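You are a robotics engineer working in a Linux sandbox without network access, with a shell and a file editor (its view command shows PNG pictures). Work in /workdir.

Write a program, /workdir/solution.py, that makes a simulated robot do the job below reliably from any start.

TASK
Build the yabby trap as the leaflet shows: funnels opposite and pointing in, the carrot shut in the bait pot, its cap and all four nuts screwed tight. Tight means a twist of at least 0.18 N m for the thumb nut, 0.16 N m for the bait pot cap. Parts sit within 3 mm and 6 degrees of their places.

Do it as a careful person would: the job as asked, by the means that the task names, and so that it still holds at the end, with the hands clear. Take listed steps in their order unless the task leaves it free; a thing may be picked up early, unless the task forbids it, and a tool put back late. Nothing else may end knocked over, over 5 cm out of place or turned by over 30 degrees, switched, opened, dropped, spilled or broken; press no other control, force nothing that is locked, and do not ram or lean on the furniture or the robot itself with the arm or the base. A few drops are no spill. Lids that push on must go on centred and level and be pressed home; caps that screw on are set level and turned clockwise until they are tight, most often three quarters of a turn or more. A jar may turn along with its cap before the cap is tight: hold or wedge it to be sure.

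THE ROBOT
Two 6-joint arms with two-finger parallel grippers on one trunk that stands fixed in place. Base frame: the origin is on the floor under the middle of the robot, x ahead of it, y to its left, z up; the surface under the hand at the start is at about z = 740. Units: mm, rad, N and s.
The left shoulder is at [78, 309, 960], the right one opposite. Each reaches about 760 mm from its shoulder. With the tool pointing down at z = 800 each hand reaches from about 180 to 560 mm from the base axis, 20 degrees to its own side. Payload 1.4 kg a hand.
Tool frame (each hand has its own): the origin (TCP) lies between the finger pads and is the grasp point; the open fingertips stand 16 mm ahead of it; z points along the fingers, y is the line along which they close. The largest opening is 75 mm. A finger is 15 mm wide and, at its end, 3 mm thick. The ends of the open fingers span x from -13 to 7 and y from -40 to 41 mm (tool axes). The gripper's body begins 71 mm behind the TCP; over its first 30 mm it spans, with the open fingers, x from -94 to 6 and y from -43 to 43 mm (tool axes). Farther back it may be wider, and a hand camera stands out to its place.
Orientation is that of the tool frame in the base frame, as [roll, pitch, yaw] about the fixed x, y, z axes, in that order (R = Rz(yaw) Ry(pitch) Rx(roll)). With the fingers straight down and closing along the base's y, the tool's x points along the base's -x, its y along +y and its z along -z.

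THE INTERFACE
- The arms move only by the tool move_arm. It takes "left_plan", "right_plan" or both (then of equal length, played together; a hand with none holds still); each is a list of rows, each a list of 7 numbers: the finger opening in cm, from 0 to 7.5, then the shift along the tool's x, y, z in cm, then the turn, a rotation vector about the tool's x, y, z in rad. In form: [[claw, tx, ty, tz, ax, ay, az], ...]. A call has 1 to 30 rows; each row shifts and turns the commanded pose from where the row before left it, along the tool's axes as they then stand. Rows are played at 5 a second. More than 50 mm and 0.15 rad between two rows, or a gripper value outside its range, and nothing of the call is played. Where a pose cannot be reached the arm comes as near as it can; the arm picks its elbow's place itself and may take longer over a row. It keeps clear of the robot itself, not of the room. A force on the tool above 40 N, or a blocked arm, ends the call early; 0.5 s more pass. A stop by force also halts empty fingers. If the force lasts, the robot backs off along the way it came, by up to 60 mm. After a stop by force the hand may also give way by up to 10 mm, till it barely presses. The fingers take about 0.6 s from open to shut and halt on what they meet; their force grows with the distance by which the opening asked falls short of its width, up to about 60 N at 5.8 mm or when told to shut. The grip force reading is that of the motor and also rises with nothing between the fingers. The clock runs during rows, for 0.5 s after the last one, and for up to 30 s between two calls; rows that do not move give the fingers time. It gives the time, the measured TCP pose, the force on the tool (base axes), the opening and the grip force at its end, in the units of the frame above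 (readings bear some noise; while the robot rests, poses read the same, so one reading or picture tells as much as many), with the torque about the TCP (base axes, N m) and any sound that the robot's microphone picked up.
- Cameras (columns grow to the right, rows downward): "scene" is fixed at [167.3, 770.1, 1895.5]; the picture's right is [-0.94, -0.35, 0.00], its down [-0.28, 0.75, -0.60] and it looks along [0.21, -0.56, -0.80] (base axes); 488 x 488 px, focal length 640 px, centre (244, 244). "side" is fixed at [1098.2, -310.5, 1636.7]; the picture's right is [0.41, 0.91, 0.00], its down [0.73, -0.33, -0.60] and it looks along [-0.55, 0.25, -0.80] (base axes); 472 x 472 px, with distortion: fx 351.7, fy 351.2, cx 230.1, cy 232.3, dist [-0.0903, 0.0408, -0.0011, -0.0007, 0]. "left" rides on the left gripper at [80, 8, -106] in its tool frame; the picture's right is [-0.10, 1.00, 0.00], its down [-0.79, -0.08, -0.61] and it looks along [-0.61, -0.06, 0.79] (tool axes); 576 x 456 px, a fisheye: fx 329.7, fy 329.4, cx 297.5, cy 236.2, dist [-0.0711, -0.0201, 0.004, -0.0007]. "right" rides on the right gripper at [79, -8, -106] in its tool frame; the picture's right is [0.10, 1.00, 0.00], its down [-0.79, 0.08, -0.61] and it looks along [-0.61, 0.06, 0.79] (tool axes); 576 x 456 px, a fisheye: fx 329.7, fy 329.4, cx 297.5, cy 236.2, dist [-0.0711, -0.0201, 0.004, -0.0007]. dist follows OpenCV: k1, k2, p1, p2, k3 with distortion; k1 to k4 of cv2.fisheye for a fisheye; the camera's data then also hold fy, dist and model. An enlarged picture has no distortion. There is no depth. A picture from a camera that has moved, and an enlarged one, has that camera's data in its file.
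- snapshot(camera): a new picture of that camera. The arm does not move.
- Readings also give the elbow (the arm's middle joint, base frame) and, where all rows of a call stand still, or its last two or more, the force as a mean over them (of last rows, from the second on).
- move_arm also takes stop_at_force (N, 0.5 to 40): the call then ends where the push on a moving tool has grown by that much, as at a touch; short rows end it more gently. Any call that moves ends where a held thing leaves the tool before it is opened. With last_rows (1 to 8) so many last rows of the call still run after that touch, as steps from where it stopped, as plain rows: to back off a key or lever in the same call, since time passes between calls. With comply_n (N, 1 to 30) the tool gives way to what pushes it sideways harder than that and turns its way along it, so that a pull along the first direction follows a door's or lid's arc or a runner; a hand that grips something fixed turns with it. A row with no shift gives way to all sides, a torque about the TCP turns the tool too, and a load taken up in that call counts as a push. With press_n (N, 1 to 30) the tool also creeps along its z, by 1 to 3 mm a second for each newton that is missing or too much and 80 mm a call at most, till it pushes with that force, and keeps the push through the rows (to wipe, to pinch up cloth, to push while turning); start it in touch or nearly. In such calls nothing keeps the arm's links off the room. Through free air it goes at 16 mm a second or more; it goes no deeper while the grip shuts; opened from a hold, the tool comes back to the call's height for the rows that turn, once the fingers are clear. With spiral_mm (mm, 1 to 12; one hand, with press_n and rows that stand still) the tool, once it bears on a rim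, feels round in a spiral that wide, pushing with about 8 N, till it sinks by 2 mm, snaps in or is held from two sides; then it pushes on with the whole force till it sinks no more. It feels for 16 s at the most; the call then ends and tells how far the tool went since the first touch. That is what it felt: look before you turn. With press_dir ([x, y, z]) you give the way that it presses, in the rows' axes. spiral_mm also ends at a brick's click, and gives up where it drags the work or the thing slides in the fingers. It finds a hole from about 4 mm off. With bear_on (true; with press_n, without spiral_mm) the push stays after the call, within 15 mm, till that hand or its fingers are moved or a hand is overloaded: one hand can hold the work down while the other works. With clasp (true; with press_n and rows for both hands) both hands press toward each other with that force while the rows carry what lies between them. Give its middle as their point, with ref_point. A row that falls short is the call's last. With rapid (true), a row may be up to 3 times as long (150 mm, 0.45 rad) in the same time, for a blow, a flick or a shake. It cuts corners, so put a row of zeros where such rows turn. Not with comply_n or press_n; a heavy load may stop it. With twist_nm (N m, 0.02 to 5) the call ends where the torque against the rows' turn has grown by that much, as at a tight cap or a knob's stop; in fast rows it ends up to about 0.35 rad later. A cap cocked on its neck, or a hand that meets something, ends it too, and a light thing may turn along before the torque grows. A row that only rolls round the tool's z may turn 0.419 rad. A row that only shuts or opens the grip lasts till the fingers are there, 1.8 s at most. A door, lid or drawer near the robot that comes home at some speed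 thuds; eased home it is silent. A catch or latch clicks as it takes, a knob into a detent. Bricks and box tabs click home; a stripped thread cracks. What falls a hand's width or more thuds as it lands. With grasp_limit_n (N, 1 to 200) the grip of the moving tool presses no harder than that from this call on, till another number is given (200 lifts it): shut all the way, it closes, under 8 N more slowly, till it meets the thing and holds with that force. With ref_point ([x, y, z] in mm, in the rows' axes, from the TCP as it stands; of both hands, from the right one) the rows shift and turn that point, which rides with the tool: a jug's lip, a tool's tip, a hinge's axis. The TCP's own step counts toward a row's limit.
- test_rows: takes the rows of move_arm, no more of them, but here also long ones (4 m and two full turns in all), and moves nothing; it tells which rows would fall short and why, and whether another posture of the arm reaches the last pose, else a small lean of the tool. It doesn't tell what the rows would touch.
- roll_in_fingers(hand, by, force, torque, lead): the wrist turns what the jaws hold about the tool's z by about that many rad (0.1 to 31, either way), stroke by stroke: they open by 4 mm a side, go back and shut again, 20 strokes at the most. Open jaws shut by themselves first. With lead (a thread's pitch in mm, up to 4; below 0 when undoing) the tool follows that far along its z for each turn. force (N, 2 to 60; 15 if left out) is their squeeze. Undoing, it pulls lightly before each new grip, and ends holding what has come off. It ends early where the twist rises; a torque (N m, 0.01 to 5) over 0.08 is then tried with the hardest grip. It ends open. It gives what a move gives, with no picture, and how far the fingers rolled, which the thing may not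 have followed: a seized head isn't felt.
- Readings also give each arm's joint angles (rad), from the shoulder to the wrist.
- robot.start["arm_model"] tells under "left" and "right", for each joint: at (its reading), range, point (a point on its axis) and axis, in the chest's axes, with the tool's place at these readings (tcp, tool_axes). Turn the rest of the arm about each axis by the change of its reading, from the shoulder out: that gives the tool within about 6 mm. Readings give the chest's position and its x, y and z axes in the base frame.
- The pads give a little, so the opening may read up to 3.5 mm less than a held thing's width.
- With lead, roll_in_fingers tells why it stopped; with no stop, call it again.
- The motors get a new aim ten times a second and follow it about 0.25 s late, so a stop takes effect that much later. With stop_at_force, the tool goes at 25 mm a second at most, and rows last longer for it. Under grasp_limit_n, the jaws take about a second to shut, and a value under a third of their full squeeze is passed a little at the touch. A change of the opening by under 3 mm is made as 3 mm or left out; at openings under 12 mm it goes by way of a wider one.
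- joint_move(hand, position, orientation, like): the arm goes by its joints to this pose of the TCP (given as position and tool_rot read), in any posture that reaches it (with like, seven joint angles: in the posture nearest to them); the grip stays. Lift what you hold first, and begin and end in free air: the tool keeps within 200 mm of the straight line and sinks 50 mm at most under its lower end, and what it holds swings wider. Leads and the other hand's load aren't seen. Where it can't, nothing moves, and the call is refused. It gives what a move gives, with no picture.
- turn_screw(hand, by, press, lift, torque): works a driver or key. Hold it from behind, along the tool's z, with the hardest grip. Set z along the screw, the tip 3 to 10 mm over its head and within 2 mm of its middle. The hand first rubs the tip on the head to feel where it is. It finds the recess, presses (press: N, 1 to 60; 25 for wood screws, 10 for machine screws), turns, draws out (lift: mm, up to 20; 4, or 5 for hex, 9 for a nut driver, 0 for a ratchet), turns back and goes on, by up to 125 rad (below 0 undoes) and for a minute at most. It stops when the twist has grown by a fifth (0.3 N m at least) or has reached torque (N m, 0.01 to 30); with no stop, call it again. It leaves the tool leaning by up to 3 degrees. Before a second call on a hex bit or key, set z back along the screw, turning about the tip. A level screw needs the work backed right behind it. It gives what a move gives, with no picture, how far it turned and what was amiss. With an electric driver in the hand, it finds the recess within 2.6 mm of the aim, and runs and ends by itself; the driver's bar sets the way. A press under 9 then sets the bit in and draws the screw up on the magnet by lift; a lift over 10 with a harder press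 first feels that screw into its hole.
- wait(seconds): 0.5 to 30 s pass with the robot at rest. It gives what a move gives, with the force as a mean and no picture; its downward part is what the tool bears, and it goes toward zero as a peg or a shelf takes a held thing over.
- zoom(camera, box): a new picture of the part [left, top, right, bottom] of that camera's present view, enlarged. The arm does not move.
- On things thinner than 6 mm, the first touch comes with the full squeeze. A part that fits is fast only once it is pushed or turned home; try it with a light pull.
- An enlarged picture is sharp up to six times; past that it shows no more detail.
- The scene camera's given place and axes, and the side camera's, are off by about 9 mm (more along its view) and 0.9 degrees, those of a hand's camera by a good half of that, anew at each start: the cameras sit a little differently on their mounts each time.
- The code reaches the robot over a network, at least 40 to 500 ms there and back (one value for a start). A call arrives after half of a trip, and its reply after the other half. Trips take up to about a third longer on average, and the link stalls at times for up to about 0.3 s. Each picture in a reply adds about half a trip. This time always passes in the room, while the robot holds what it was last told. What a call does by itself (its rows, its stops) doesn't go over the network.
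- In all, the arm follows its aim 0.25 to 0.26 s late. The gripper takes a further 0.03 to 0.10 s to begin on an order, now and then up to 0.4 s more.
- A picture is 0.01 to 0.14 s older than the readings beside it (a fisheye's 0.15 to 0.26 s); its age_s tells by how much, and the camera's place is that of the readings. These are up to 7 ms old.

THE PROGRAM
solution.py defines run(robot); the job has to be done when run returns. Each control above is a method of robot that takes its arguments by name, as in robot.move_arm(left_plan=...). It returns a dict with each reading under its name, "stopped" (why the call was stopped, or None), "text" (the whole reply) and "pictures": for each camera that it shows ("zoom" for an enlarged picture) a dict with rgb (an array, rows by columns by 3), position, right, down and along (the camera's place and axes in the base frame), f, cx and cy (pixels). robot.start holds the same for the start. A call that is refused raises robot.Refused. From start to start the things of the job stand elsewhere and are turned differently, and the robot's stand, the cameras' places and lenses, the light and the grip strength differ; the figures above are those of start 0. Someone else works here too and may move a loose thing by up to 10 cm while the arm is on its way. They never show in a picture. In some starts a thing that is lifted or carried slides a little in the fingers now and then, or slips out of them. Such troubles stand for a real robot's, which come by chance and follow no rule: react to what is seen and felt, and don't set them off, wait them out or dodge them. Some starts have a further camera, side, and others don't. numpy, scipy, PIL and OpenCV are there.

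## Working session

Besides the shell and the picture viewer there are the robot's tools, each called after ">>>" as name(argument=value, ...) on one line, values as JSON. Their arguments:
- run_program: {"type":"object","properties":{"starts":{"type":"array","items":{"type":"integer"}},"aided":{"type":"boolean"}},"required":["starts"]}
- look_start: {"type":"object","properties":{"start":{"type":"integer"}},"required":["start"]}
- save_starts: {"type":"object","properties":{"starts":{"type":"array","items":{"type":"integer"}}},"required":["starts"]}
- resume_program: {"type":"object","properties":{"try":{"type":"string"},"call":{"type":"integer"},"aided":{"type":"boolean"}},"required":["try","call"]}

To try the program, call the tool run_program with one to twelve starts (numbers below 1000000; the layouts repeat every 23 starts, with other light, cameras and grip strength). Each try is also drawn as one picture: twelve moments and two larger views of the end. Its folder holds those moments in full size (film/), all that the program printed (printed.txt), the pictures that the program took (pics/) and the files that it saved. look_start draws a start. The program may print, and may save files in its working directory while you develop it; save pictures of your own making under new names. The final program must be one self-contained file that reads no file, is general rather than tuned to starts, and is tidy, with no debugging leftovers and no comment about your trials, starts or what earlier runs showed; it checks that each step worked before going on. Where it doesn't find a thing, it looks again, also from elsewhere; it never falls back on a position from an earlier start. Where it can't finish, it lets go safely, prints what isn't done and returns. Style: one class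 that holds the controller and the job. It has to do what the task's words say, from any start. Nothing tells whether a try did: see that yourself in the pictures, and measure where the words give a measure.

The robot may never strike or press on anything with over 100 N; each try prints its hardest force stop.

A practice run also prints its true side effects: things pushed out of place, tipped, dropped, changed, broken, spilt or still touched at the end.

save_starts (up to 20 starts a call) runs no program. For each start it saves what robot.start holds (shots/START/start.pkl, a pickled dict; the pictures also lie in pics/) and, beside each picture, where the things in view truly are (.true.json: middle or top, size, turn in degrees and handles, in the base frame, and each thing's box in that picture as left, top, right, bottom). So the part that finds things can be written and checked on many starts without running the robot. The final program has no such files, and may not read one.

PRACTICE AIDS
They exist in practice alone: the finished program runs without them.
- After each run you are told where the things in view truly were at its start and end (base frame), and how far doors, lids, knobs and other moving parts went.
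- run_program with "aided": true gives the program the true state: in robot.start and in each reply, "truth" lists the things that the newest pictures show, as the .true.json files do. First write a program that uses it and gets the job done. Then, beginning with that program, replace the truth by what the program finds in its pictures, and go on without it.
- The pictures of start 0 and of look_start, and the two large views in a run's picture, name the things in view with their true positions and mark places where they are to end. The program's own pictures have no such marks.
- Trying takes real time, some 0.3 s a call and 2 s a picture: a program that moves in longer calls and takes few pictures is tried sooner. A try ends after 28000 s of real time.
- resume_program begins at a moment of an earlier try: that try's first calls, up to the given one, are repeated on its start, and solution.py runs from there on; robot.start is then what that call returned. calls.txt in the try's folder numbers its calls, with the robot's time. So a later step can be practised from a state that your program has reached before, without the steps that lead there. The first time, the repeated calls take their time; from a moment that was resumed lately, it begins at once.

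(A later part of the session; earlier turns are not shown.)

>>> run_program(starts=[299,300,301,302,303,304,305,306])

```text
start 299: the program ran to its end; ended at 2435 s after 1144 calls; force stops 0; side effects: none; picture: runs/034_start299/film.png
truly, at the start (base frame, mm): yabby trap base middle [588.0, -44.0, 811.0], turned -91.0 degrees; corner post middle [363.0, 331.0, 796.0], turned -104.0 degrees; mesh wall middle [550.0, 136.0, 800.0], turned 4.0 degrees; corner post middle [613.0, 405.0, 796.0], turned -123.0 degrees; mesh wall middle [546.0, 190.0, 800.0], turned 4.0 degrees; corner post middle [481.0, 392.0, 796.0], turned -119.0 degrees; funnel wall middle [541.0, 253.0, 800.0], turned 4.0 degrees; corner post middle [535.0, 365.0, 796.0], turned -114.0 degrees; funnel wall middle [537.0, 307.0, 800.0], turned 4.0 degrees; carrot chunk middle [399.0, -448.0, 764.0], turned 129.0 degrees; top rim middle [716.0, -431.0, 764.0], turned -1.0 degrees; thumb nut middle [566.0, -226.0, 746.0], turned -148.0 degrees; thumb nut middle [497.0, -278.0, 746.0], turned -42.0 degrees; thumb nut middle [361.0, 4.0, 746.0], turned -156.0 degrees; thumb nut middle [508.0, -442.0, 746.0], turned -153.0 degrees; bait pot cap middle [364.0, -307.0, 752.0], turned -96.0 degrees
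truly, at the end (base frame, mm): yabby trap base middle [305.0, -33.0, 811.0], turned -90.0 degrees; corner post middle [192.0, 78.0, 806.0], turned -91.0 degrees; mesh wall middle [417.0, -33.0, 808.0], turned -90.0 degrees; corner post middle [416.0, 80.0, 806.0], turned -89.0 degrees; mesh wall middle [192.0, -34.0, 808.0], turned -90.0 degrees; corner post middle [417.0, -145.0, 806.0], turned 176.0 degrees; funnel wall middle [304.0, -135.0, 808.0], turned 0.0 degrees; corner post middle [192.0, -145.0, 806.0], turned -178.0 degrees; funnel wall middle [304.0, 70.0, 808.0], turned -179.0 degrees; top rim middle [305.0, -33.0, 886.0], turned 0.0 degrees; thumb nut middle [185.0, 65.0, 882.0], turned -29.0 degrees; thumb nut middle [193.0, -146.0, 876.0], turned -33.0 degrees; thumb nut middle [284.0, 199.0, 746.0], turned -132.0 degrees; thumb nut middle [417.0, -145.0, 876.0], turned -129.0 degrees; bait pot cap middle [305.0, -33.0, 791.0], turned -105.0 degrees; wall rack middle [546.0, 223.0, 755.0], turned 5.0 degrees
Setback: the nut did not go in.
Setback: the nut did not go in.
Setback: the nut did not go in.
Setback: the nut did not go in.
Setback: the nut did not go in.
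Setback: the nut did not go in.
Setback: the nut is not seen in its seat.
Setback: the nut is nowhere to be seen.
Setback: the nut is nowhere to be seen.
Stopped because the nut is nowhere to be seen. Not done: nut, nut.
1144 calls 2435 s; cpu 104

start 300: the program ran to its end; ended at 2283 s after 1120 calls; force stops 0; side effects: none; picture: runs/034_start300/film.png
truly, at the start (base frame, mm): yabby trap base middle [571.0, 102.0, 811.0], turned -82.0 degrees; corner post middle [348.0, 592.0, 796.0], turned -88.0 degrees; mesh wall middle [502.0, 292.0, 800.0], turned 3.0 degrees; corner post middle [309.0, 486.0, 796.0], turned -111.0 degrees; mesh wall middle [500.0, 346.0, 800.0], turned 3.0 degrees; corner post middle [482.0, 614.0, 796.0], turned -59.0 degrees; funnel wall middle [497.0, 409.0, 800.0], turned 3.0 degrees; corner post middle [510.0, 537.0, 796.0], turned -80.0 degrees; funnel wall middle [494.0, 463.0, 800.0], turned 3.0 degrees; carrot chunk middle [639.0, -403.0, 764.0], turned -81.0 degrees; top rim middle [585.0, -208.0, 764.0], turned -81.0 degrees; thumb nut middle [310.0, -175.0, 746.0], turned -104.0 degrees; thumb nut middle [558.0, -501.0, 746.0], turned 53.0 degrees; thumb nut middle [329.0, -18.0, 746.0], turned 48.0 degrees; thumb nut middle [318.0, 119.0, 746.0], turned 136.0 degrees; bait pot cap middle [382.0, -145.0, 752.0], turned -89.0 degrees
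truly, at the end (base frame, mm): yabby trap base middle [304.0, 29.0, 811.0], turned -90.0 degrees; corner post middle [416.0, -82.0, 806.0], turned 178.0 degrees; mesh wall middle [416.0, 30.0, 808.0], turned -90.0 degrees; corner post middle [415.0, 142.0, 806.0], turned -178.0 degrees; mesh wall middle [191.0, 29.0, 808.0], turned -90.0 degrees; corner post middle [192.0, -83.0, 806.0], turned -88.0 degrees; funnel wall middle [304.0, -73.0, 808.0], turned 0.0 degrees; corner post middle [191.0, 140.0, 806.0], turned -91.0 degrees; funnel wall middle [304.0, 132.0, 808.0], turned -180.0 degrees; top rim middle [304.0, 29.0, 886.0], turned 0.0 degrees; thumb nut middle [416.0, -82.0, 876.0], turned 173.0 degrees; thumb nut middle [191.0, 141.0, 876.0], turned 143.0 degrees; thumb nut middle [192.0, -83.0, 876.0], turned 59.0 degrees; thumb nut middle [415.0, 142.0, 876.0], turned 128.0 degrees; bait pot cap middle [304.0, 29.0, 791.0], turned 159.0 degrees; wall rack middle [499.0, 375.0, 755.0], turned 2.0 degrees
Setback: the nut is not where it was.
Setback: the nut did not go in.
Setback: the nut did not go in.
Setback: the nut did not go in.
The trap is built.
1120 calls 2282 s; cpu 103

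start 301: the program ran to its end; ended at 2652 s after 1147 calls; force stops 0; side effects: yt nut3 is still touched; picture: runs/034_start301/film.png
truly, at the start (base frame, mm): yabby trap base middle [610.0, 52.0, 811.0], turned -97.0 degrees; corner post middle [351.0, 443.0, 796.0], turned -120.0 degrees; mesh wall middle [556.0, 237.0, 800.0], turned 4.0 degrees; corner post middle [391.0, 382.0, 796.0], turned -98.0 degrees; mesh wall middle [552.0, 291.0, 800.0], turned 4.0 degrees; corner post middle [443.0, 519.0, 796.0], turned -52.0 degrees; funnel wall middle [548.0, 354.0, 800.0], turned 4.0 degrees; corner post middle [661.0, 483.0, 796.0], turned -82.0 degrees; funnel wall middle [544.0, 407.0, 800.0], turned 4.0 degrees; carrot chunk middle [493.0, -367.0, 764.0], turned 157.0 degrees; top rim middle [740.0, -278.0, 764.0], turned -17.0 degrees; thumb nut middle [504.0, -247.0, 746.0], turned 36.0 degrees; thumb nut middle [368.0, -115.0, 746.0], turned 107.0 degrees; thumb nut middle [248.0, -197.0, 746.0], turned 43.0 degrees; thumb nut middle [517.0, -525.0, 746.0], turned 108.0 degrees; bait pot cap middle [365.0, -267.0, 752.0], turned -46.0 degrees
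truly, at the end (base frame, mm): yabby trap base middle [302.0, -1.0, 811.0], turned -96.0 degrees; corner post middle [424.0, 99.0, 806.0], turned -94.0 degrees; mesh wall middle [413.0, -12.0, 808.0], turned -96.0 degrees; corner post middle [201.0, 121.0, 806.0], turned -96.0 degrees; corner post middle [179.0, -102.0, 806.0], turned -94.0 degrees; funnel wall middle [292.0, -103.0, 808.0], turned -6.0 degrees; corner post middle [402.0, -123.0, 806.0], turned -97.0 degrees; funnel wall middle [311.0, 101.0, 808.0], turned 175.0 degrees; top rim middle [301.0, -2.0, 886.0], turned -6.0 degrees; thumb nut middle [403.0, -124.0, 876.0], turned 28.0 degrees; thumb nut middle [180.0, -102.0, 876.0], turned 98.0 degrees; thumb nut middle [248.0, -197.0, 746.0], turned 43.0 degrees; thumb nut middle [202.0, 114.0, 902.0], turned -146.0 degrees; bait pot cap middle [302.0, -1.0, 791.0], turned 171.0 degrees; wall rack middle [550.0, 317.0, 755.0], turned 4.0 degrees
Setback: the nut did not go in.
Setback: the nut did not go in.
Setback: the nut did not go in.
Setback: the nut did not go in.
Setback: the nut did not go in.
Setback: the nut did not go in.
Setback: the nut did not go in.
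Setback: the nut did not go in.
Setback: the nut did not go in.
Setback: the nut did not go in.
Setback: the nut did not go in.
Stopped because the nut did not go in. Not done: nut, nut.
The right hand is not clear: the right arm found no way.
1147 calls 2652 s; cpu 100

start 302: the program ran to its end; ended at 2120 s after 941 calls; force stops 0; side effects: none; picture: runs/034_start302/film.png
truly, at the start (base frame, mm): yabby trap base middle [423.0, 211.0, 811.0], turned -93.0 degrees; corner post middle [316.0, 569.0, 796.0], turned -85.0 degrees; mesh wall middle [509.0, 383.0, 800.0], turned -1.0 degrees; corner post middle [360.0, 636.0, 796.0], turned -127.0 degrees; mesh wall middle [510.0, 437.0, 800.0], turned -1.0 degrees; corner post middle [549.0, 694.0, 796.0], turned -83.0 degrees; funnel wall middle [511.0, 501.0, 800.0], turned -1.0 degrees; corner post middle [365.0, 535.0, 796.0], turned -79.0 degrees; funnel wall middle [512.0, 555.0, 800.0], turned -1.0 degrees; carrot chunk middle [453.0, -284.0, 764.0], turned 124.0 degrees; top rim middle [725.0, -97.0, 764.0], turned -15.0 degrees; thumb nut middle [320.0, -119.0, 746.0], turned 15.0 degrees; thumb nut middle [652.0, 108.0, 746.0], turned -66.0 degrees; thumb nut middle [314.0, -5.0, 746.0], turned -105.0 degrees; thumb nut middle [506.0, -56.0, 746.0], turned -143.0 degrees; bait pot cap middle [650.0, -304.0, 752.0], turned 5.0 degrees
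truly, at the end (base frame, mm): yabby trap base middle [310.0, 5.0, 811.0], turned -90.0 degrees; corner post middle [422.0, 115.0, 806.0], turned -89.0 degrees; mesh wall middle [421.0, 4.0, 808.0], turned -90.0 degrees; corner post middle [198.0, 118.0, 806.0], turned 179.0 degrees; mesh wall middle [197.0, 6.0, 808.0], turned -91.0 degrees; corner post middle [421.0, -108.0, 806.0], turned 176.0 degrees; funnel wall middle [308.0, -97.0, 808.0], turned 0.0 degrees; corner post middle [197.0, -106.0, 806.0], turned -89.0 degrees; funnel wall middle [310.0, 107.0, 808.0], turned 179.0 degrees; top rim middle [311.0, 6.0, 886.0], turned 0.0 degrees; thumb nut middle [197.0, -106.0, 876.0], turned 14.0 degrees; thumb nut middle [423.0, 116.0, 876.0], turned -104.0 degrees; thumb nut middle [421.0, -108.0, 876.0], turned -146.0 degrees; thumb nut middle [199.0, 118.0, 877.0], turned -51.0 degrees; bait pot cap middle [310.0, 5.0, 791.0], turned -2.0 degrees; wall rack middle [511.0, 462.0, 755.0], turned -1.0 degrees
The trap is built.
941 calls 2120 s; cpu 81

start 303: the program ran to its end; ended at 358 s after 295 calls; force stops 0; side effects: none; picture: runs/034_start303/film.png
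truly, at the start (base frame, mm): yabby trap base middle [606.0, -49.0, 811.0], turned -89.0 degrees; corner post middle [521.0, 467.0, 796.0], turned -111.0 degrees; mesh wall middle [494.0, 129.0, 800.0], turned -1.0 degrees; corner post middle [418.0, 389.0, 796.0], turned -115.0 degrees; mesh wall middle [495.0, 183.0, 800.0], turned -1.0 degrees; corner post middle [670.0, 317.0, 796.0], turned -110.0 degrees; funnel wall middle [496.0, 246.0, 800.0], turned -1.0 degrees; corner post middle [479.0, 370.0, 796.0], turned -51.0 degrees; funnel wall middle [498.0, 300.0, 800.0], turned -1.0 degrees; carrot chunk middle [533.0, -380.0, 764.0], turned 58.0 degrees; top rim middle [771.0, -362.0, 764.0], turned -178.0 degrees; thumb nut middle [478.0, -237.0, 746.0], turned -108.0 degrees; thumb nut middle [343.0, -131.0, 746.0], turned -6.0 degrees; thumb nut middle [427.0, -232.0, 746.0], turned 114.0 degrees; thumb nut middle [457.0, -523.0, 746.0], turned 138.0 degrees; bait pot cap middle [394.0, -373.0, 752.0], turned 146.0 degrees
truly, at the end (base frame, mm): yabby trap base middle [294.0, -36.0, 811.0], turned -94.0 degrees; corner post middle [521.0, 467.0, 796.0], turned -111.0 degrees; mesh wall middle [494.0, 129.0, 800.0], turned -1.0 degrees; corner post middle [418.0, 389.0, 796.0], turned -115.0 degrees; mesh wall middle [495.0, 183.0, 800.0], turned -1.0 degrees; corner post middle [670.0, 317.0, 796.0], turned -110.0 degrees; funnel wall middle [496.0, 246.0, 800.0], turned -1.0 degrees; corner post middle [479.0, 370.0, 796.0], turned -51.0 degrees; funnel wall middle [498.0, 300.0, 800.0], turned -1.0 degrees; carrot chunk middle [533.0, -380.0, 764.0], turned 58.0 degrees; top rim middle [771.0, -362.0, 764.0], turned -178.0 degrees; thumb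 nut middle [478.0, -237.0, 746.0], turned -108.0 degrees; thumb nut middle [290.0, -280.0, 746.0], turned -28.0 degrees; thumb nut middle [427.0, -232.0, 746.0], turned 114.0 degrees; thumb nut middle [457.0, -523.0, 746.0], turned 138.0 degrees; bait pot cap middle [394.0, -373.0, 752.0], turned 146.0 degrees
Setback: the base does not stay where it is needed.
Setback: the base does not stay where it is needed.
Setback: the base does not stay where it is needed.
Setback: the base does not stay where it is needed.
Setback: the base does not stay where it is needed.
Setback: the base does not stay where it is needed.
Stopped because the base does not stay where it is needed. Not done: rim, cap, carrot, nut, nut, nut, nut, post, post, post, post, mesh wall, mesh wall, funnel wall, funnel wall.
295 calls 358 s; cpu 44

start 304: the program ran to its end; ended at 560 s after 317 calls; force stops 0; side effects: none; picture: runs/034_start304/film.png
truly, at the start (base frame, mm): yabby trap base middle [602.0, 49.0, 811.0], turned -96.0 degrees; corner post middle [605.0, 546.0, 796.0], turned -99.0 degrees; mesh wall middle [485.0, 238.0, 800.0], turned 1.0 degrees; corner post middle [452.0, 489.0, 796.0], turned -122.0 degrees; mesh wall middle [484.0, 292.0, 800.0], turned 1.0 degrees; corner post middle [675.0, 458.0, 796.0], turned -99.0 degrees; funnel wall middle [482.0, 355.0, 800.0], turned 1.0 degrees; corner post middle [665.0, 374.0, 796.0], turned -88.0 degrees; funnel wall middle [481.0, 409.0, 800.0], turned 1.0 degrees; carrot chunk middle [407.0, -459.0, 764.0], turned -143.0 degrees; top rim middle [632.0, -261.0, 764.0], turned -99.0 degrees; thumb nut middle [354.0, -55.0, 746.0], turned -68.0 degrees; thumb nut middle [275.0, -283.0, 746.0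], turned 133.0 degrees; thumb nut middle [328.0, -266.0, 746.0], turned -25.0 degrees; thumb nut middle [420.0, -136.0, 746.0], turned 14.0 degrees; bait pot cap middle [550.0, -496.0, 752.0], turned 33.0 degrees
truly, at the end (base frame, mm): yabby trap base middle [602.0, 49.0, 811.0], turned -96.0 degrees; corner post middle [605.0, 546.0, 796.0], turned -99.0 degrees; mesh wall middle [485.0, 238.0, 800.0], turned 1.0 degrees; corner post middle [452.0, 489.0, 796.0], turned -122.0 degrees; mesh wall middle [484.0, 292.0, 800.0], turned 1.0 degrees; corner post middle [675.0, 458.0, 796.0], turned -99.0 degrees; funnel wall middle [482.0, 355.0, 800.0], turned 1.0 degrees; corner post middle [665.0, 374.0, 796.0], turned -88.0 degrees; funnel wall middle [481.0, 409.0, 800.0], turned 1.0 degrees; carrot chunk middle [407.0, -459.0, 764.0], turned -143.0 degrees; top rim middle [632.0, -261.0, 764.0], turned -99.0 degrees; thumb nut middle [431.0, -116.0, 752.0], turned -30.0 degrees; thumb nut middle [275.0, -283.0, 746.0], turned 133.0 degrees; thumb nut middle [328.0, -266.0, 746.0], turned -25.0 degrees; thumb nut middle [420.0, -136.0, 746.0], turned 14.0 degrees; bait pot cap middle [550.0, -496.0, 752.0], turned 33.0 degrees
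Setback: the nut slipped out of the fingers.
Setback: the nut is nowhere to be seen.
Setback: the nut is nowhere to be seen.
Setback: the nut is nowhere to be seen.
Setback: the nut is nowhere to be seen.
Setback: the nut is nowhere to be seen.
Stopped because the nut is nowhere to be seen. Not done: rim, cap, carrot, nut, nut, nut, nut, post, post, post, post, mesh wall, mesh wall, funnel wall, funnel wall.
317 calls 560 s; cpu 40

start 305: the program ran to its end; ended at 2354 s after 1037 calls; force stops 1, the hardest at 40 N; side effects: none; picture: runs/034_start305/film.png
truly, at the start (base frame, mm): yabby trap base middle [583.0, 15.0, 811.0], turned -91.0 degrees; corner post middle [438.0, 491.0, 796.0], turned -123.0 degrees; mesh wall middle [565.0, 194.0, 800.0], turned 0.0 degrees; corner post middle [422.0, 372.0, 796.0], turned -116.0 degrees; mesh wall middle [565.0, 248.0, 800.0], turned 0.0 degrees; corner post middle [485.0, 441.0, 796.0], turned -64.0 degrees; funnel wall middle [566.0, 311.0, 800.0], turned 0.0 degrees; corner post middle [414.0, 280.0, 796.0], turned -55.0 degrees; funnel wall middle [566.0, 365.0, 800.0], turned 0.0 degrees; carrot chunk middle [538.0, -314.0, 764.0], turned 155.0 degrees; top rim middle [719.0, -310.0, 764.0], turned -97.0 degrees; thumb nut middle [334.0, -155.0, 746.0], turned -2.0 degrees; thumb nut middle [417.0, -84.0, 746.0], turned 126.0 degrees; thumb nut middle [323.0, -413.0, 746.0], turned 98.0 degrees; thumb nut middle [378.0, -310.0, 746.0], turned 19.0 degrees; bait pot cap middle [392.0, -546.0, 752.0], turned -72.0 degrees
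truly, at the end (base frame, mm): yabby trap base middle [310.0, -5.0, 811.0], turned -89.0 degrees; corner post middle [421.0, 108.0, 806.0], turned -92.0 degrees; mesh wall middle [311.0, -119.0, 808.0], turned -179.0 degrees; corner post middle [424.0, -117.0, 806.0], turned -178.0 degrees; mesh wall middle [309.0, 106.0, 808.0], turned 1.0 degrees; corner post middle [197.0, 105.0, 806.0], turned -89.0 degrees; funnel wall middle [208.0, -6.0, 808.0], turned -89.0 degrees; corner post middle [199.0, -119.0, 806.0], turned 179.0 degrees; funnel wall middle [432.0, -5.0, 808.0], turned -89.0 degrees; top rim middle [311.0, -5.0, 886.0], turned 1.0 degrees; thumb nut middle [200.0, -118.0, 876.0], turned 0.0 degrees; thumb nut middle [197.0, 106.0, 876.0], turned 106.0 degrees; thumb nut middle [424.0, -116.0, 876.0], turned 124.0 degrees; thumb nut middle [421.0, 108.0, 876.0], turned 45.0 degrees; bait pot cap middle [310.0, -5.0, 791.0], turned -97.0 degrees; wall rack middle [566.0, 273.0, 755.0], turned 0.0 degrees
Setback: the post did not go in.
The trap is built.
1037 calls 2353 s; cpu 93

start 306: the program ran to its end; ended at 1922 s after 977 calls; force stops 0; side effects: none; picture: runs/034_start306/film.png
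truly, at the start (base frame, mm): yabby trap base middle [573.0, 49.0, 811.0], turned -97.0 degrees; corner post middle [593.0, 548.0, 796.0], turned -85.0 degrees; mesh wall middle [519.0, 238.0, 800.0], turned -4.0 degrees; corner post middle [398.0, 469.0, 796.0], turned -81.0 degrees; mesh wall middle [523.0, 292.0, 800.0], turned -4.0 degrees; corner post middle [463.0, 466.0, 796.0], turned -130.0 degrees; funnel wall middle [527.0, 355.0, 800.0], turned -4.0 degrees; corner post middle [528.0, 506.0, 796.0], turned -104.0 degrees; funnel wall middle [531.0, 409.0, 800.0], turned -4.0 degrees; carrot chunk middle [584.0, -427.0, 764.0], turned 130.0 degrees; top rim middle [663.0, -255.0, 764.0], turned -89.0 degrees; thumb nut middle [420.0, -177.0, 746.0], turned 24.0 degrees; thumb nut middle [379.0, 56.0, 746.0], turned -157.0 degrees; thumb nut middle [272.0, -194.0, 746.0], turned 66.0 degrees; thumb nut middle [384.0, -335.0, 746.0], turned 134.0 degrees; bait pot cap middle [468.0, -329.0, 752.0], turned 106.0 degrees
truly, at the end (base frame, mm): yabby trap base middle [310.0, 22.0, 811.0], turned -90.0 degrees; corner post middle [421.0, 135.0, 806.0], turned -91.0 degrees; mesh wall middle [421.0, 23.0, 808.0], turned -90.0 degrees; corner post middle [422.0, -89.0, 806.0], turned 177.0 degrees; mesh wall middle [197.0, 22.0, 808.0], turned -90.0 degrees; corner post middle [197.0, 134.0, 806.0], turned 179.0 degrees; funnel wall middle [308.0, -81.0, 808.0], turned 0.0 degrees; corner post middle [197.0, -89.0, 806.0], turned -89.0 degrees; funnel wall middle [309.0, 125.0, 808.0], turned -180.0 degrees; top rim middle [308.0, 21.0, 886.0], turned 0.0 degrees; thumb nut middle [420.0, -177.0, 746.0], turned 24.0 degrees; thumb nut middle [421.0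, 135.0, 876.0], turned -137.0 degrees; thumb nut middle [300.0, -221.0, 746.0], turned 127.0 degrees; thumb nut middle [422.0, -89.0, 876.0], turned 143.0 degrees; bait pot cap middle [310.0, 22.0, 791.0], turned 105.0 degrees; wall rack middle [524.0, 317.0, 755.0], turned -4.0 degrees
Setback: the post has been moved.
Setback: the nut did not go in.
Setback: the nut did not go in.
Setback: the nut did not go in.
Setback: the nut did not go in.
Setback: the nut did not go in.
Setback: the nut did not go in.
Stopped because the nut did not go in. Not done: nut, nut.
977 calls 1922 s; cpu 103
```

```bash
cd /workdir; tail -45 /tmp/mem.txt | awk 'NR%6==0'; grep -h "SETBACK\|STOPPED\|> mount\|TEXT" runs/034_start305/log.txt | grep -v "STOPPED move_arm twist" | cut -c1-170 | head -60
```

```text
 105  191    TEXT left hand out of reach, approached as far as the arm can: row 2 (row 2: the arm would meet the robot's body; short by 7.0 mm and 0.0 rad)
 108  195     TEXT left hand out of reach, approached as far as the arm can: row 1 (row 1: the arm would meet the robot's body; short by 36.0 mm and 0.122 rad)
 129  227  > mount carrot
 150  267  > mount cap
 185  365    STOPPED move_arm stopped in row 19 (right hand): the torque grew by the amount asked; the commanded pose is now the measured one
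 185  365    TEXT stopped in row 19 (right hand): the torque grew by the amount asked; the commanded pose is now the measured one
 191  371  > mount post
 242  509   < insert SETBACK the post did not go in
 242  509  < mount SETBACK the post did not go in
 244  512  > mount post
 284  599  > mount post
 316  665  > mount post
 350  726  > mount post
 389  803  > mount mesh wall
 426  859  > mount mesh wall
 467  937  > mount funnel wall
 503  994  > mount funnel wall
 554 1076  > mount rim
 596 1139  > mount nut
 694 1417    STOPPED move_arm stopped in row 11 (right hand): the torque grew by the amount asked; the commanded pose is now the measured one
 694 1417    TEXT stopped in row 11 (right hand): the torque grew by the amount asked; the commanded pose is now the measured one
 700 1424  > mount nut
 809 1738    STOPPED move_arm stopped in row 21 (right hand): the torque grew by the amount asked; the commanded pose is now the measured one
 809 1738    TEXT stopped in row 21 (right hand): the torque grew by the amount asked; the commanded pose is now the measured one
 815 1745  > mount nut
 920 2049    STOPPED move_arm stopped in row 13 (left hand): the torque grew by the amount asked; the commanded pose is now the measured one
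 920 2049    TEXT stopped in row 13 (left hand): the torque grew by the amount asked; the commanded pose is now the measured one
 926 2056  > mount nut
 931 2064     STOPPED move_arm stopped in row 6 (right hand): the force on the tool passed its limit at 40 N (the readings are from after the stop); the commanded pose is
 931 2064     TEXT stops so far: 1, the hardest at 40 N stopped in row 6 (right hand): the force on the tool passed its limit at 40 N (the readings are from after the sto
 932 2066     TEXT stops so far: 1, the hardest at 40 N
 934 2068     TEXT stops so far: 1, the hardest at 40 N
 935 2069     TEXT stops so far: 1, the hardest at 40 N
 937 2070     TEXT stops so far: 1, the hardest at 40 N
 938 2072     TEXT stops so far: 1, the hardest at 40 N
 939 2073     TEXT stops so far: 1, the hardest at 40 N
 940 2075    TEXT stops so far: 1, the hardest at 40 N
 941 2076      TEXT stops so far: 1, the hardest at 40 N
 942 2080      TEXT stops so far: 1, the hardest at 40 N
 943 2081     TEXT stops so far: 1, the hardest at 40 N
 944 2087     TEXT stops so far: 1, the hardest at 40 N
 947 2090    TEXT stops so far: 1, the hardest at 40 N
 950 2093    TEXT stops so far: 1, the hardest at 40 N
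 951 2094     TEXT stops so far: 1, the hardest at 40 N
 952 2101     TEXT stops so far: 1, the hardest at 40 N
 953 2102    TEXT stops so far: 1, the hardest at 40 N
 954 2104     TEXT stops so far: 1, the hardest at 40 N
 955 2105     TEXT stops so far: 1, the hardest at 40 N
 956 2106    TEXT stops so far: 1, the hardest at 40 N
 957 2108    TEXT stops so far: 1, the hardest at 40 N
 958 2110    TEXT stops so far: 1, the hardest at 40 N
 959 2115      TEXT stops so far: 1, the hardest at 40 N
 960 2121     TEXT stops so far: 1, the hardest at 40 N
 962 2123    TEXT stops so far: 1, the hardest at 40 N
 963 2126    TEXT stops so far: 1, the hardest at 40 N
 964 2133    TEXT stops so far: 1, the hardest at 40 N
 965 2135    TEXT stops so far: 1, the hardest at 40 N
 966 2137    TEXT stops so far: 1, the hardest at 40 N
 967 2141    TEXT stops so far: 1, the hardest at 40 N
 969 2143    TEXT stops so far: 1, the hardest at 40 Ntail: cannot open '/tmp/mem.txt' for reading: No such file or directory
```

View /workdir/runs/034_start305/film.png

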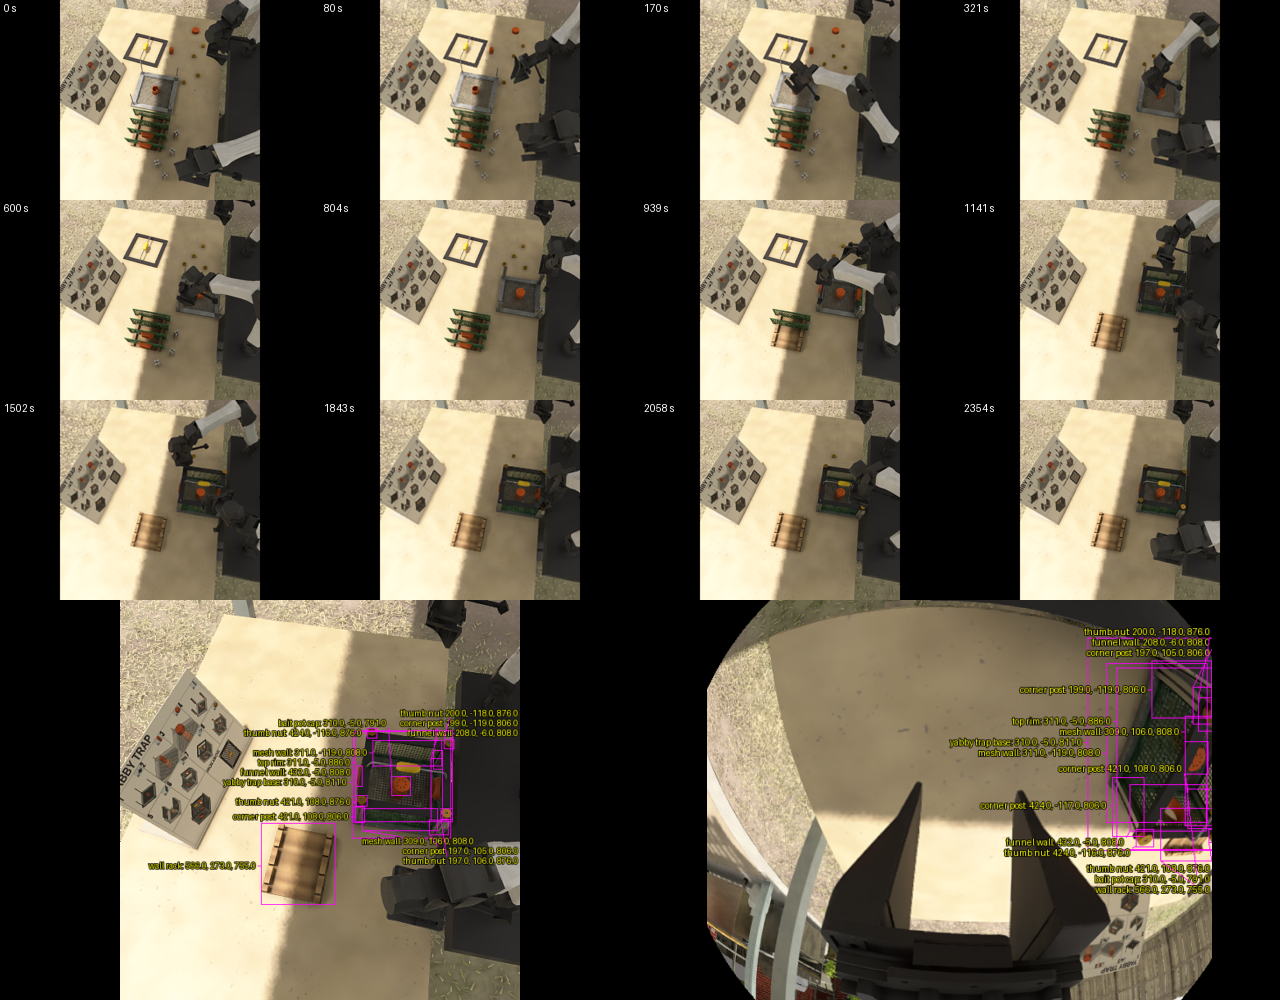

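```bash
cd /workdir; awk '$1>=389 && $1<=560' runs/034_start305/log.txt | grep -v "fit \|pushed\|wiggle\|root\|aim_at" | cut -c1-190 | head -90; awk '$1>=98 && $1<=129' runs/034_start305/log.txt | grep -v "root" | cut -c1-210 | head -60
```

```text
 389  803   < height_over_seat -0.06 
 389  803  < mount None cpu 3
 389  803  SAVED s389
 389  803  > mount mesh wall
 389  803   > fetch mesh wall
 389  803    > recheck
 391  803     > search
 391  803    > take mesh wall@561,312 choice(left tilt 20 at [  2.1  -0.  104.8] goal P(201 -2 756 y91 t0) cost 0.66)
 391  803     > go left P(538 319 909 y-179 t20) P(549 318 881 y-179 t20) P(559 317 853 y-179 t20) P(559 317 898 y-179 t20)
 397  818     grip 0 l tcp [559.9 315.2 854.3] lag [-9 -5 16 -8  0 -6] F [6.2, -0.7, 2.9] T [0.05, 0.21, 0.06] gap 2.8 53.4
 398  820   < fetch mesh wall@559,310 
 398  820   > insert left
 398  820    > go left P(201 0 994 y91 t20) P(201 0 969 y91 t20) P(201 0 863 y91 t20)
 400  828    > view right [mesh wall@201,-2 base@312,1] [200.6  -1.7 862. ] [200 450] [P(201 0 969 y91 t20) P(201 0 863 y91 t20)]
 401  833    < view True 
 417  847    grip 0 l tcp [199.4   1.5 961.2] lag [ 1 -5 19 11  9  1] F [1.2, -1.4, 0.7] T [0.02, 0.03, 0.03] gap 3.2 15.9
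 417  847    > lower left P(200 -2 756 y91 t0)
 422  855   > release left
 424  858    grip 26 l tcp [200.3   1.1 862.2] lag [  1 -13  15 -15   3   1] F [-0.6, 0.6, -0.7] T [0.03, 0.01, -0.05] gap 26.0 0.1
 425  859   > height_over_seat mesh wall@200,-1
 426  859   < height_over_seat 0.53 
 426  859  SAVED s426
 426  859  > mount mesh wall
 426  859   > fetch mesh wall
 426  859    > recheck
 428  859     > search
 428  859    > take mesh wall@560,366 choice(left tilt 30 at [  3.6  -0.  104.3] goal P(424 4 756 y91 t0) cost 0.78)
 428  859     > go left P(527 372 904 y-178 t30) P(542 371 878 y-178 t30) P(557 370 852 y-178 t30) P(557 370 897 y-178 t30)
 435  875     grip 0 l tcp [558.7 368.8 854.4] lag [-8 -6 12 -8 -5 -5] F [-1.6, -0.8, -0.3] T [0.04, -0.05, 0.06] gap 2.6 53.3
 436  877   < fetch mesh wall@559,364 
 436  877   > insert left
 436  877    > go left P(424 6 993 y91 t30) P(424 6 968 y91 t30) P(424 6 862 y91 t30)
 436  877     > rest right
 437  882     < rest True 
 439  891    > view right [mesh wall@425,5 base@312,1] [424.3   3.9 862. ] [200 450] [P(424 6 968 y91 t30) P(424 6 862 y91 t30)]
 440  898    < view True 
 458  925    grip 0 l tcp [424.5   7.8 958.1] lag [ -4 -23  15   4  -6   5] F [3.3, -4.3, 0.4] T [0.02, -0.08, -0.04] gap 3.2 16.0
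 458  925    > lower left P(423 4 756 y92 t0)
 463  933   > release left
 465  936    grip 26 l tcp [424.2   6.3 862.1] lag [  0 -13  14 -10   5   2] F [-0.9, -0.1, -0.8] T [-0.06, -0.02, -0.03] gap 26.0 0.1
 466  937   > height_over_seat mesh wall@423,4
 467  937   < height_over_seat -1.06 
 467  937  < mount None cpu 3
 467  937  SAVED s467
 467  937  > mount funnel wall
 467  937   > fetch funnel wall
 467  937    > recheck
 469  937     > search
 469  937    > take funnel wall@561,258 choice(left tilt 20 at [  2.1  -0.  104.8] goal P(308 113 756 y-178 t0) cost 0.62)
 469  937     > go left P(539 265 909 y-178 t20) P(549 264 881 y-178 t20) P(559 263 853 y-178 t20) P(559 263 898 y-178 t20)
 474  950     grip 0 l tcp [559.6 262.3 854.4] lag [ -1   5   5 -15  -4   0] F [-3.9, -0.1, 0.6] T [0.06, 0.06, 0.03] gap 2.8 52.8
 475  952   < fetch funnel wall@562,257 
 475  952   > insert left
 475  952    > go left P(306 113 994 y-178 t20) P(306 113 969 y-178 t20) P(306 113 863 y-178 t20)
 476  958    > view right [funnel wall@308,109 base@311,0] [308.2 112.6 862. ] [200 450] [P(306 113 969 y-178 t20) P(306 113 863 y-178 t20)]
 477  962    < view True 
 494  982    grip 0 l tcp [306.4 112.5 955.7] lag [ 1 -8 13 20 -9 -7] F [-0.5, 1.5, -0.9] T [-0.03, -0.12, 0.02] gap 3.2 16.0
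 494  982    > lower left P(308 112 756 y-178 t0)
 499  990   > release left
 501  992    grip 26 l tcp [306.2 112.9 862.7] lag [  2 -10  12  -3   7  -1] F [0.7, -1.3, 0.0] T [-0.01, 0.04, 0.01] gap 26.2 0.1
 502  994   > height_over_seat funnel wall@308,112
 503  994   < height_over_seat -0.36 
 503  994  SAVED s503
 503  994  > mount funnel wall
 503  994   > fetch funnel wall
 503  994    > recheck
 505  994     > search
 505  994    > take funnel wall@562,204 choice(left tilt 37 at [ 74.6  -0.  103.8] goal P(316 -112 756 y2 t0) cost -0.45)
 505  994     > go left P(451 209 900 y-178 t37) P(470 208 876 y-178 t37) P(488 207 852 y-178 t37) P(488 207 897 y-178 t37)
 510 1003     grip 0 l tcp [488.  208.5 852.6] lag [ -7   0   9 -17  -6  -7] F [-4.4, -0.1, -0.3] T [-0.02, 0.02, 0.01] gap 2.6 53.4
 511 1005   < fetch funnel wall@564,203 
 511 1005   > hand_over left
 511 1005    > go left P(181 102 1011 y105 t37)
 511 1005     > rest right
 512 1009     < rest True 
 513 1016    > view right [funnel wall@203,23] [202.5  24.8 963.9] [200 300]
 515 1024    < view True 
 516 1024    > take funnel wall@201,25 choice(right tilt 44 at [-55.5   0.  103.2] goal None cost 0.00)
 516 1024     > go right P(225 -67 1058 y-75 t43) P(220 -47 1036 y-75 t43) P(215 -27 1014 y-75 t43) P(215 -27 1014 y-75 t43)
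 524 1036     grip 0 r tcp [ 214.7  -28.5 1014.4] lag [  0 -16  14  -2  -1  -1] F [0.7, -0.5, 1.0] T [0.06, -0.09, 0.08] gap 2.6 52.9
 524 1036    > release left
 526 1038     grip 26 l tcp [ 182.9   96.7 1015. ] lag [  1 -17  12  -4  -2  -2] F [-0.6, 1.0, -1.2] T [0.07, 0.01, -0.01] gap 25.6 0.0
 527 1040   > insert right
 527 1040    > go right P(259 -114 990 y-178 t44) P(259 -114 965 y-178 t44) P(259 -114 859 y-178 t44)
 528 1046    > view left [funnel wall@316,-108 base@312,0] [ 315.5 -111.7  862.1] [200 450] [P(259 -114 965 y-178 t44) P(259 -114 859 y-178 t44)]
 529 1050    < view True 
 545 1064    grip 0 r tcp [ 260.  -115.2  959.2] lag [  4  -9  15  25 -13   2] F [1.7, 4.8, 2.0] T [-0.05, -0.05, -0.04] gap 3.2 16.4
 545 1064    > lower right P(316 -111 756 y2 t0)
 550 1072   > release right
 552 1075    grip 30 r tcp [ 261.3 -114.4  859.5] lag [ 2 -1  5  3  4 -3] F [-1.3, -0.9, 0.7] T [0.03, -0.05, -0.01] gap 30.0 0.1
  98  180    pushed miss [ 8.1 -0.3 -0.7] l tcp [508.1  19.7 783.1] lag [ 32  -5  24 113 -54  -1] F [10.1, -1.0, 0.1] T [-0.47, 0.01, -0.03] gap 42.8 53.0
  99  182    pushed miss [-1.9 -4.5 -0.6] l tcp [470.7  12.8 783.1] lag [ 20   1  30  96 -55  12] F [8.9, -1.6, 0.7] T [0.06, 0.04, -0.02] gap 42.8 53.3
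 100  183    pushed miss [-2.5 -3.1 -0.8] l tcp [442.8  11.4 782.9] lag [ 17   0  34  89 -42  11] F [7.4, -1.6, 1.0] T [0.01, -0.04, 0.02] gap 42.8 52.8
 101  185    pushed miss [ 2.5 -1.7 -0.6] l tcp [420.3  10.2 783.2] lag [ 27  -3  30  95 -47  14] F [8.5, -2.1, -0.2] T [-0.19, -0.19, 0.06] gap 42.8 52.7
 102  186    pushed miss [ 3.1 -1.6 -0.4] l tcp [393.5   7.6 783.4] lag [ 30   0  22 103 -60  11] F [7.8, -1.9, 0.9] T [-0.2, -0.18, 0.03] gap 42.8 53.1
 103  188    pushed miss [ 2.7 -1.4 -0.6] l tcp [365.7   5.1 783.2] lag [ 32  -2  26  95 -68  11] F [8.8, -1.5, 0.6] T [-0.18, -0.1, 0.04] gap 42.8 53.1
 104  190    pushed miss [ 0.5 -1.6 -0.4] l tcp [336.1   2.1 783.3] lag [ 30   1  22  90 -77   9] F [8.2, -3.4, 0.1] T [0.15, -0.24, 0.03] gap 42.8 52.9
 105  191    TEXT left hand out of reach, approached as far as the arm can: row 2 (row 2: the arm would meet the robot's body; short by 7.0 mm and 0.0 rad)
 105  191    pushed miss [19.3  0.7 -0.9] l tcp [327.5   1.7 783.3] lag [0 0 0 0 0 0] F [7.6, -1.1, -0.1] T [-0.14, -0.08, 0.02] gap 42.8 53.1
 105  191    > release left
 106  192     pushed miss [-0.1 -0.1 -0.2] l tcp [327.4   1.6 783.1] lag [ 0  5 -5 -2 -1  0] F [5.4, 2.5, -0.2] T [-0.37, -0.12, -0.05] gap 42.8 52.8
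 107  194     grip 75 l tcp [299.6   3.4 776.1] lag [-23   4  -8 -80  71  -9] F [0.9, -0.3, 0.9] T [-0.05, -0.1, -0.01] gap 74.8 0.1
 108  195     TEXT left hand out of reach, approached as far as the arm can: row 1 (row 1: the arm would meet the robot's body; short by 36.0 mm and 0.122 rad)
 109  195    fit 164 left base match 0.82 n 460 surprise 1.6 stout -1.0 move [-0.1 -0.   3.1  4.1  0.8  0.6]
 109  195   < haul None cpu 4
 109  195   > haul base@333,1 ns A(170, 4, 4) A(170,)
 109  195    > recheck
 111  195     fit 165 scene base match 0.86 n 126 surprise 0.7 stout 0.1 move [-0.  -0.  -0.   0.4 -0.6 -0.2]
 111  195     fit 166 side base match 0.87 n 75 surprise 1.2 stout 0.1 move [ 0.  -0.1 -0.2  1.2  0.7 -2.1]
 111  195     fit 167 scene rim match 0.99 n 79 surprise 0.5 stout -0.3 move [-0.  0.  0.  0.  0. -0.]
 111  195     fit 168 side rim match 0.99 n 83 surprise 1.6 stout 0.6 move [-0.1 -0.1 -0.1  1.6 -0.3 -2.4]
 111  195     fit 169 scene cap match 0.97 n 14 surprise 1.2 stout -0.2 move [-0.   0.  -0.1 -1.8  0.3  0.2]
 111  195     fit 170 side cap match 0.98 n 14 surprise 1.9 stout 0.0 move [ 0.1 -0.1 -0.2 -2.2  2.8 -3.3]
 111  195     fit 171 scene carrot match 0.97 n 11 surprise 1.9 stout -0.4 move [ 0.   0.  -0.2 -2.   0.2  0.1]
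 111  195     fit 172 side carrot match 0.92 n 11 surprise 2.1 stout -0.8 move [ 0.1 -0.1 -0.2 -1.8  1.1 -2. ]
 111  195     fit 173 scene nut match 0.96 n 13 surprise 1.4 stout -0.9 move [-0.   0.  -0.1 -1.   0.3  0.2]
 111  195     fit 174 side nut none
 111  195     fit 175 scene nut match 0.78 n 8 surprise 1.0 stout -0.8 move [-0.   0.  -0.  -0.7 -0.2  0.1]
 111  195     fit 176 side nut none
 111  195     fit 177 scene nut match 0.98 n 13 surprise 1.3 stout -0.9 move [-0.   0.  -0.   0.1 -0.9  0.1]
 111  195     fit 178 side nut none
 111  195     fit 179 scene nut match 0.98 n 13 surprise 1.9 stout -0.8 move [-0.   0.  -0.2 -2.8  0.8  0.2]
 111  195     fit 180 side nut match 0.99 n 13 surprise 2.1 stout -0.9 move [ 0.  -0.  -0.2 -3.3  2.4 -0.7]
 111  195     fit 181 scene post match 0.85 n 17 surprise 0.2 stout -0.1 move [-0. -0.  0. -0. -0.  0.]
 111  195     fit 182 side post match 0.70 n 22 surprise 1.0 stout 0.7 move [-0.  -0.  -0.1  1.4 -0.9 -1.1]
 111  195     fit 183 scene post match 0.73 n 21 surprise 0.2 stout -0.2 move [-0.  0. -0. -0.  0. -0.]
 111  195     fit 184 side post match 0.73 n 22 surprise 0.8 stout -0.7 move [-0.  -0.   0.1 -0.5  0.  -0.2]
 111  195     fit 185 scene post match 0.75 n 19 surprise 0.1 stout 0.0 move [ 0.  0. -0.  0. -0. -0.]
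 111  195     fit 186 side post match 0.70 n 20 surprise 1.2 stout -0.6 move [-0.1 -0.1 -0.2  2.3 -0.  -2.2]
 111  195     fit 187 scene post match 0.78 n 18 surprise 0.2 stout -0.1 move [ 0. -0.  0. -0. -0.  0.]
 111  195     fit 188 side post match 0.69 n 21 surprise 0.9 stout 0.4 move [-0.1 -0.  -0.1  1.4 -0.8 -1.9]
 111  195     > search
 111  195    > plan_haul base@333,1 A(170, 4, 4) A(170,)
 111  195    < plan_haul [A(21, 4, 4) []] 
 111  195    > take base@333,1 choice(left tilt 30 at [-0.9  3.5 44.3] goal P(310 0 740 y0 t0) cost 0.66)
 111  195     > go left P(322 33 836 y109 t30) P(327 19 810 y109 t30) P(332 5 784 y109 t30) P(332 5 784 y109 t30)
 114  204     fit 189 left base match 0.87 n 296 surprise 1.4 stout -0.4 move [ 0.  -0.1 -0.   0.8  0.  -0.2]
 116  206     fit 190 left base match 0.84 n 265 surprise 1.1 stout -0.7 move [-0.  -0.1  0.   0.3  0.   0.3]
 117  209     grip 0 l tcp [332.6   3.6 782.5] lag [ 2  7 -5 -6  0  5] F [-2.1, 3.0, 0.9] T [-0.16, -0.13, 0.04] gap 41.6 52.9
 118  210    pushed miss [ 3.3 -1.1  0.1] l tcp [330.8   2.7 782.7] lag [ 16 -10  15  34 -33  -3] F [7.7, -3.4, 0.1] T [0.14, 0.46, -0.02] gap 41.6 53.0
 119  212    pushed miss [ 3.9 -0.6 -0.1] l tcp [329.1   3.  782.5] lag [ 18  -9  17  58 -28  -5] F [6.6, -2.1, 0.1] T [-0.23, 0.17, 0.1] gap 41.6 52.8
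 120  214    pushed miss [ 3.8 -0.6  0.2] l tcp [326.8   2.9 782.8] lag [ 20  -8  20  60 -39  -5] F [6.9, -2.1, -0.5] T [-0.49, -0.18, 0.29] gap 41.6 53.2
 121  215    pushed miss [ 3.9 -0.4  0. ] l tcp [324.5   3.  782.6] lag [ 23  -7  20  65 -50  -5] F [6.5, -2.3, 0.2] T [-0.09, 0.04, 0.27] gap 41.6 53.0
 122  217    pushed miss [ 3.8 -0.1 -0.1] l tcp [322.2   3.2 782.5] lag [ 26  -7  21  75 -52  -5] F [8.3, -1.6, 0.1] T [-0.18, 0.13, 0.13] gap 41.6 53.0
 123  219    pushed miss [ 4.1 -0.1 -0.2] l tcp [320.2   3.  782.4] lag [ 29  -7  22  81 -60  -5] F [7.7, -2.9, 0.6] T [-0.14, -0.1, 0.32] gap 41.6 53.0
 124  220    pushed miss [ 1.2 -0.4  0.3] l tcp [315.    2.6 782.8] lag [ 24  -2  22  81 -75  -4] F [8.5, -1.7, -1.0] T [-0.37, -0.05, 0.21] gap 41.6 53.0
 125  222    pushed miss [ 1.7 -0.5  0.1] l tcp [310.9   2.3 782.6] lag [ 24  -4  27  72 -77  -3] F [5.7, -0.9, 0.1] T [-0.18, -0.29, 0.39] gap 41.6 53.3
 125  222    > release left
 126  224     pushed miss [ 0.9  0.2 -0.5] l tcp [311.8   2.5 782.1] lag [ 3  1 -6  4 -7  1] F [-0.9, 2.8, -0.4] T [-0.02, 0.32, -0.02] gap 41.4 53.2
 127  225     grip 75 l tcp [311.6   2.4 782.3] lag [ 2  1 -4  1 -8  0] F [0.7, 1.3, -1.0] T [-0.03, -0.01, 0.02] gap 75.0 0.1
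```

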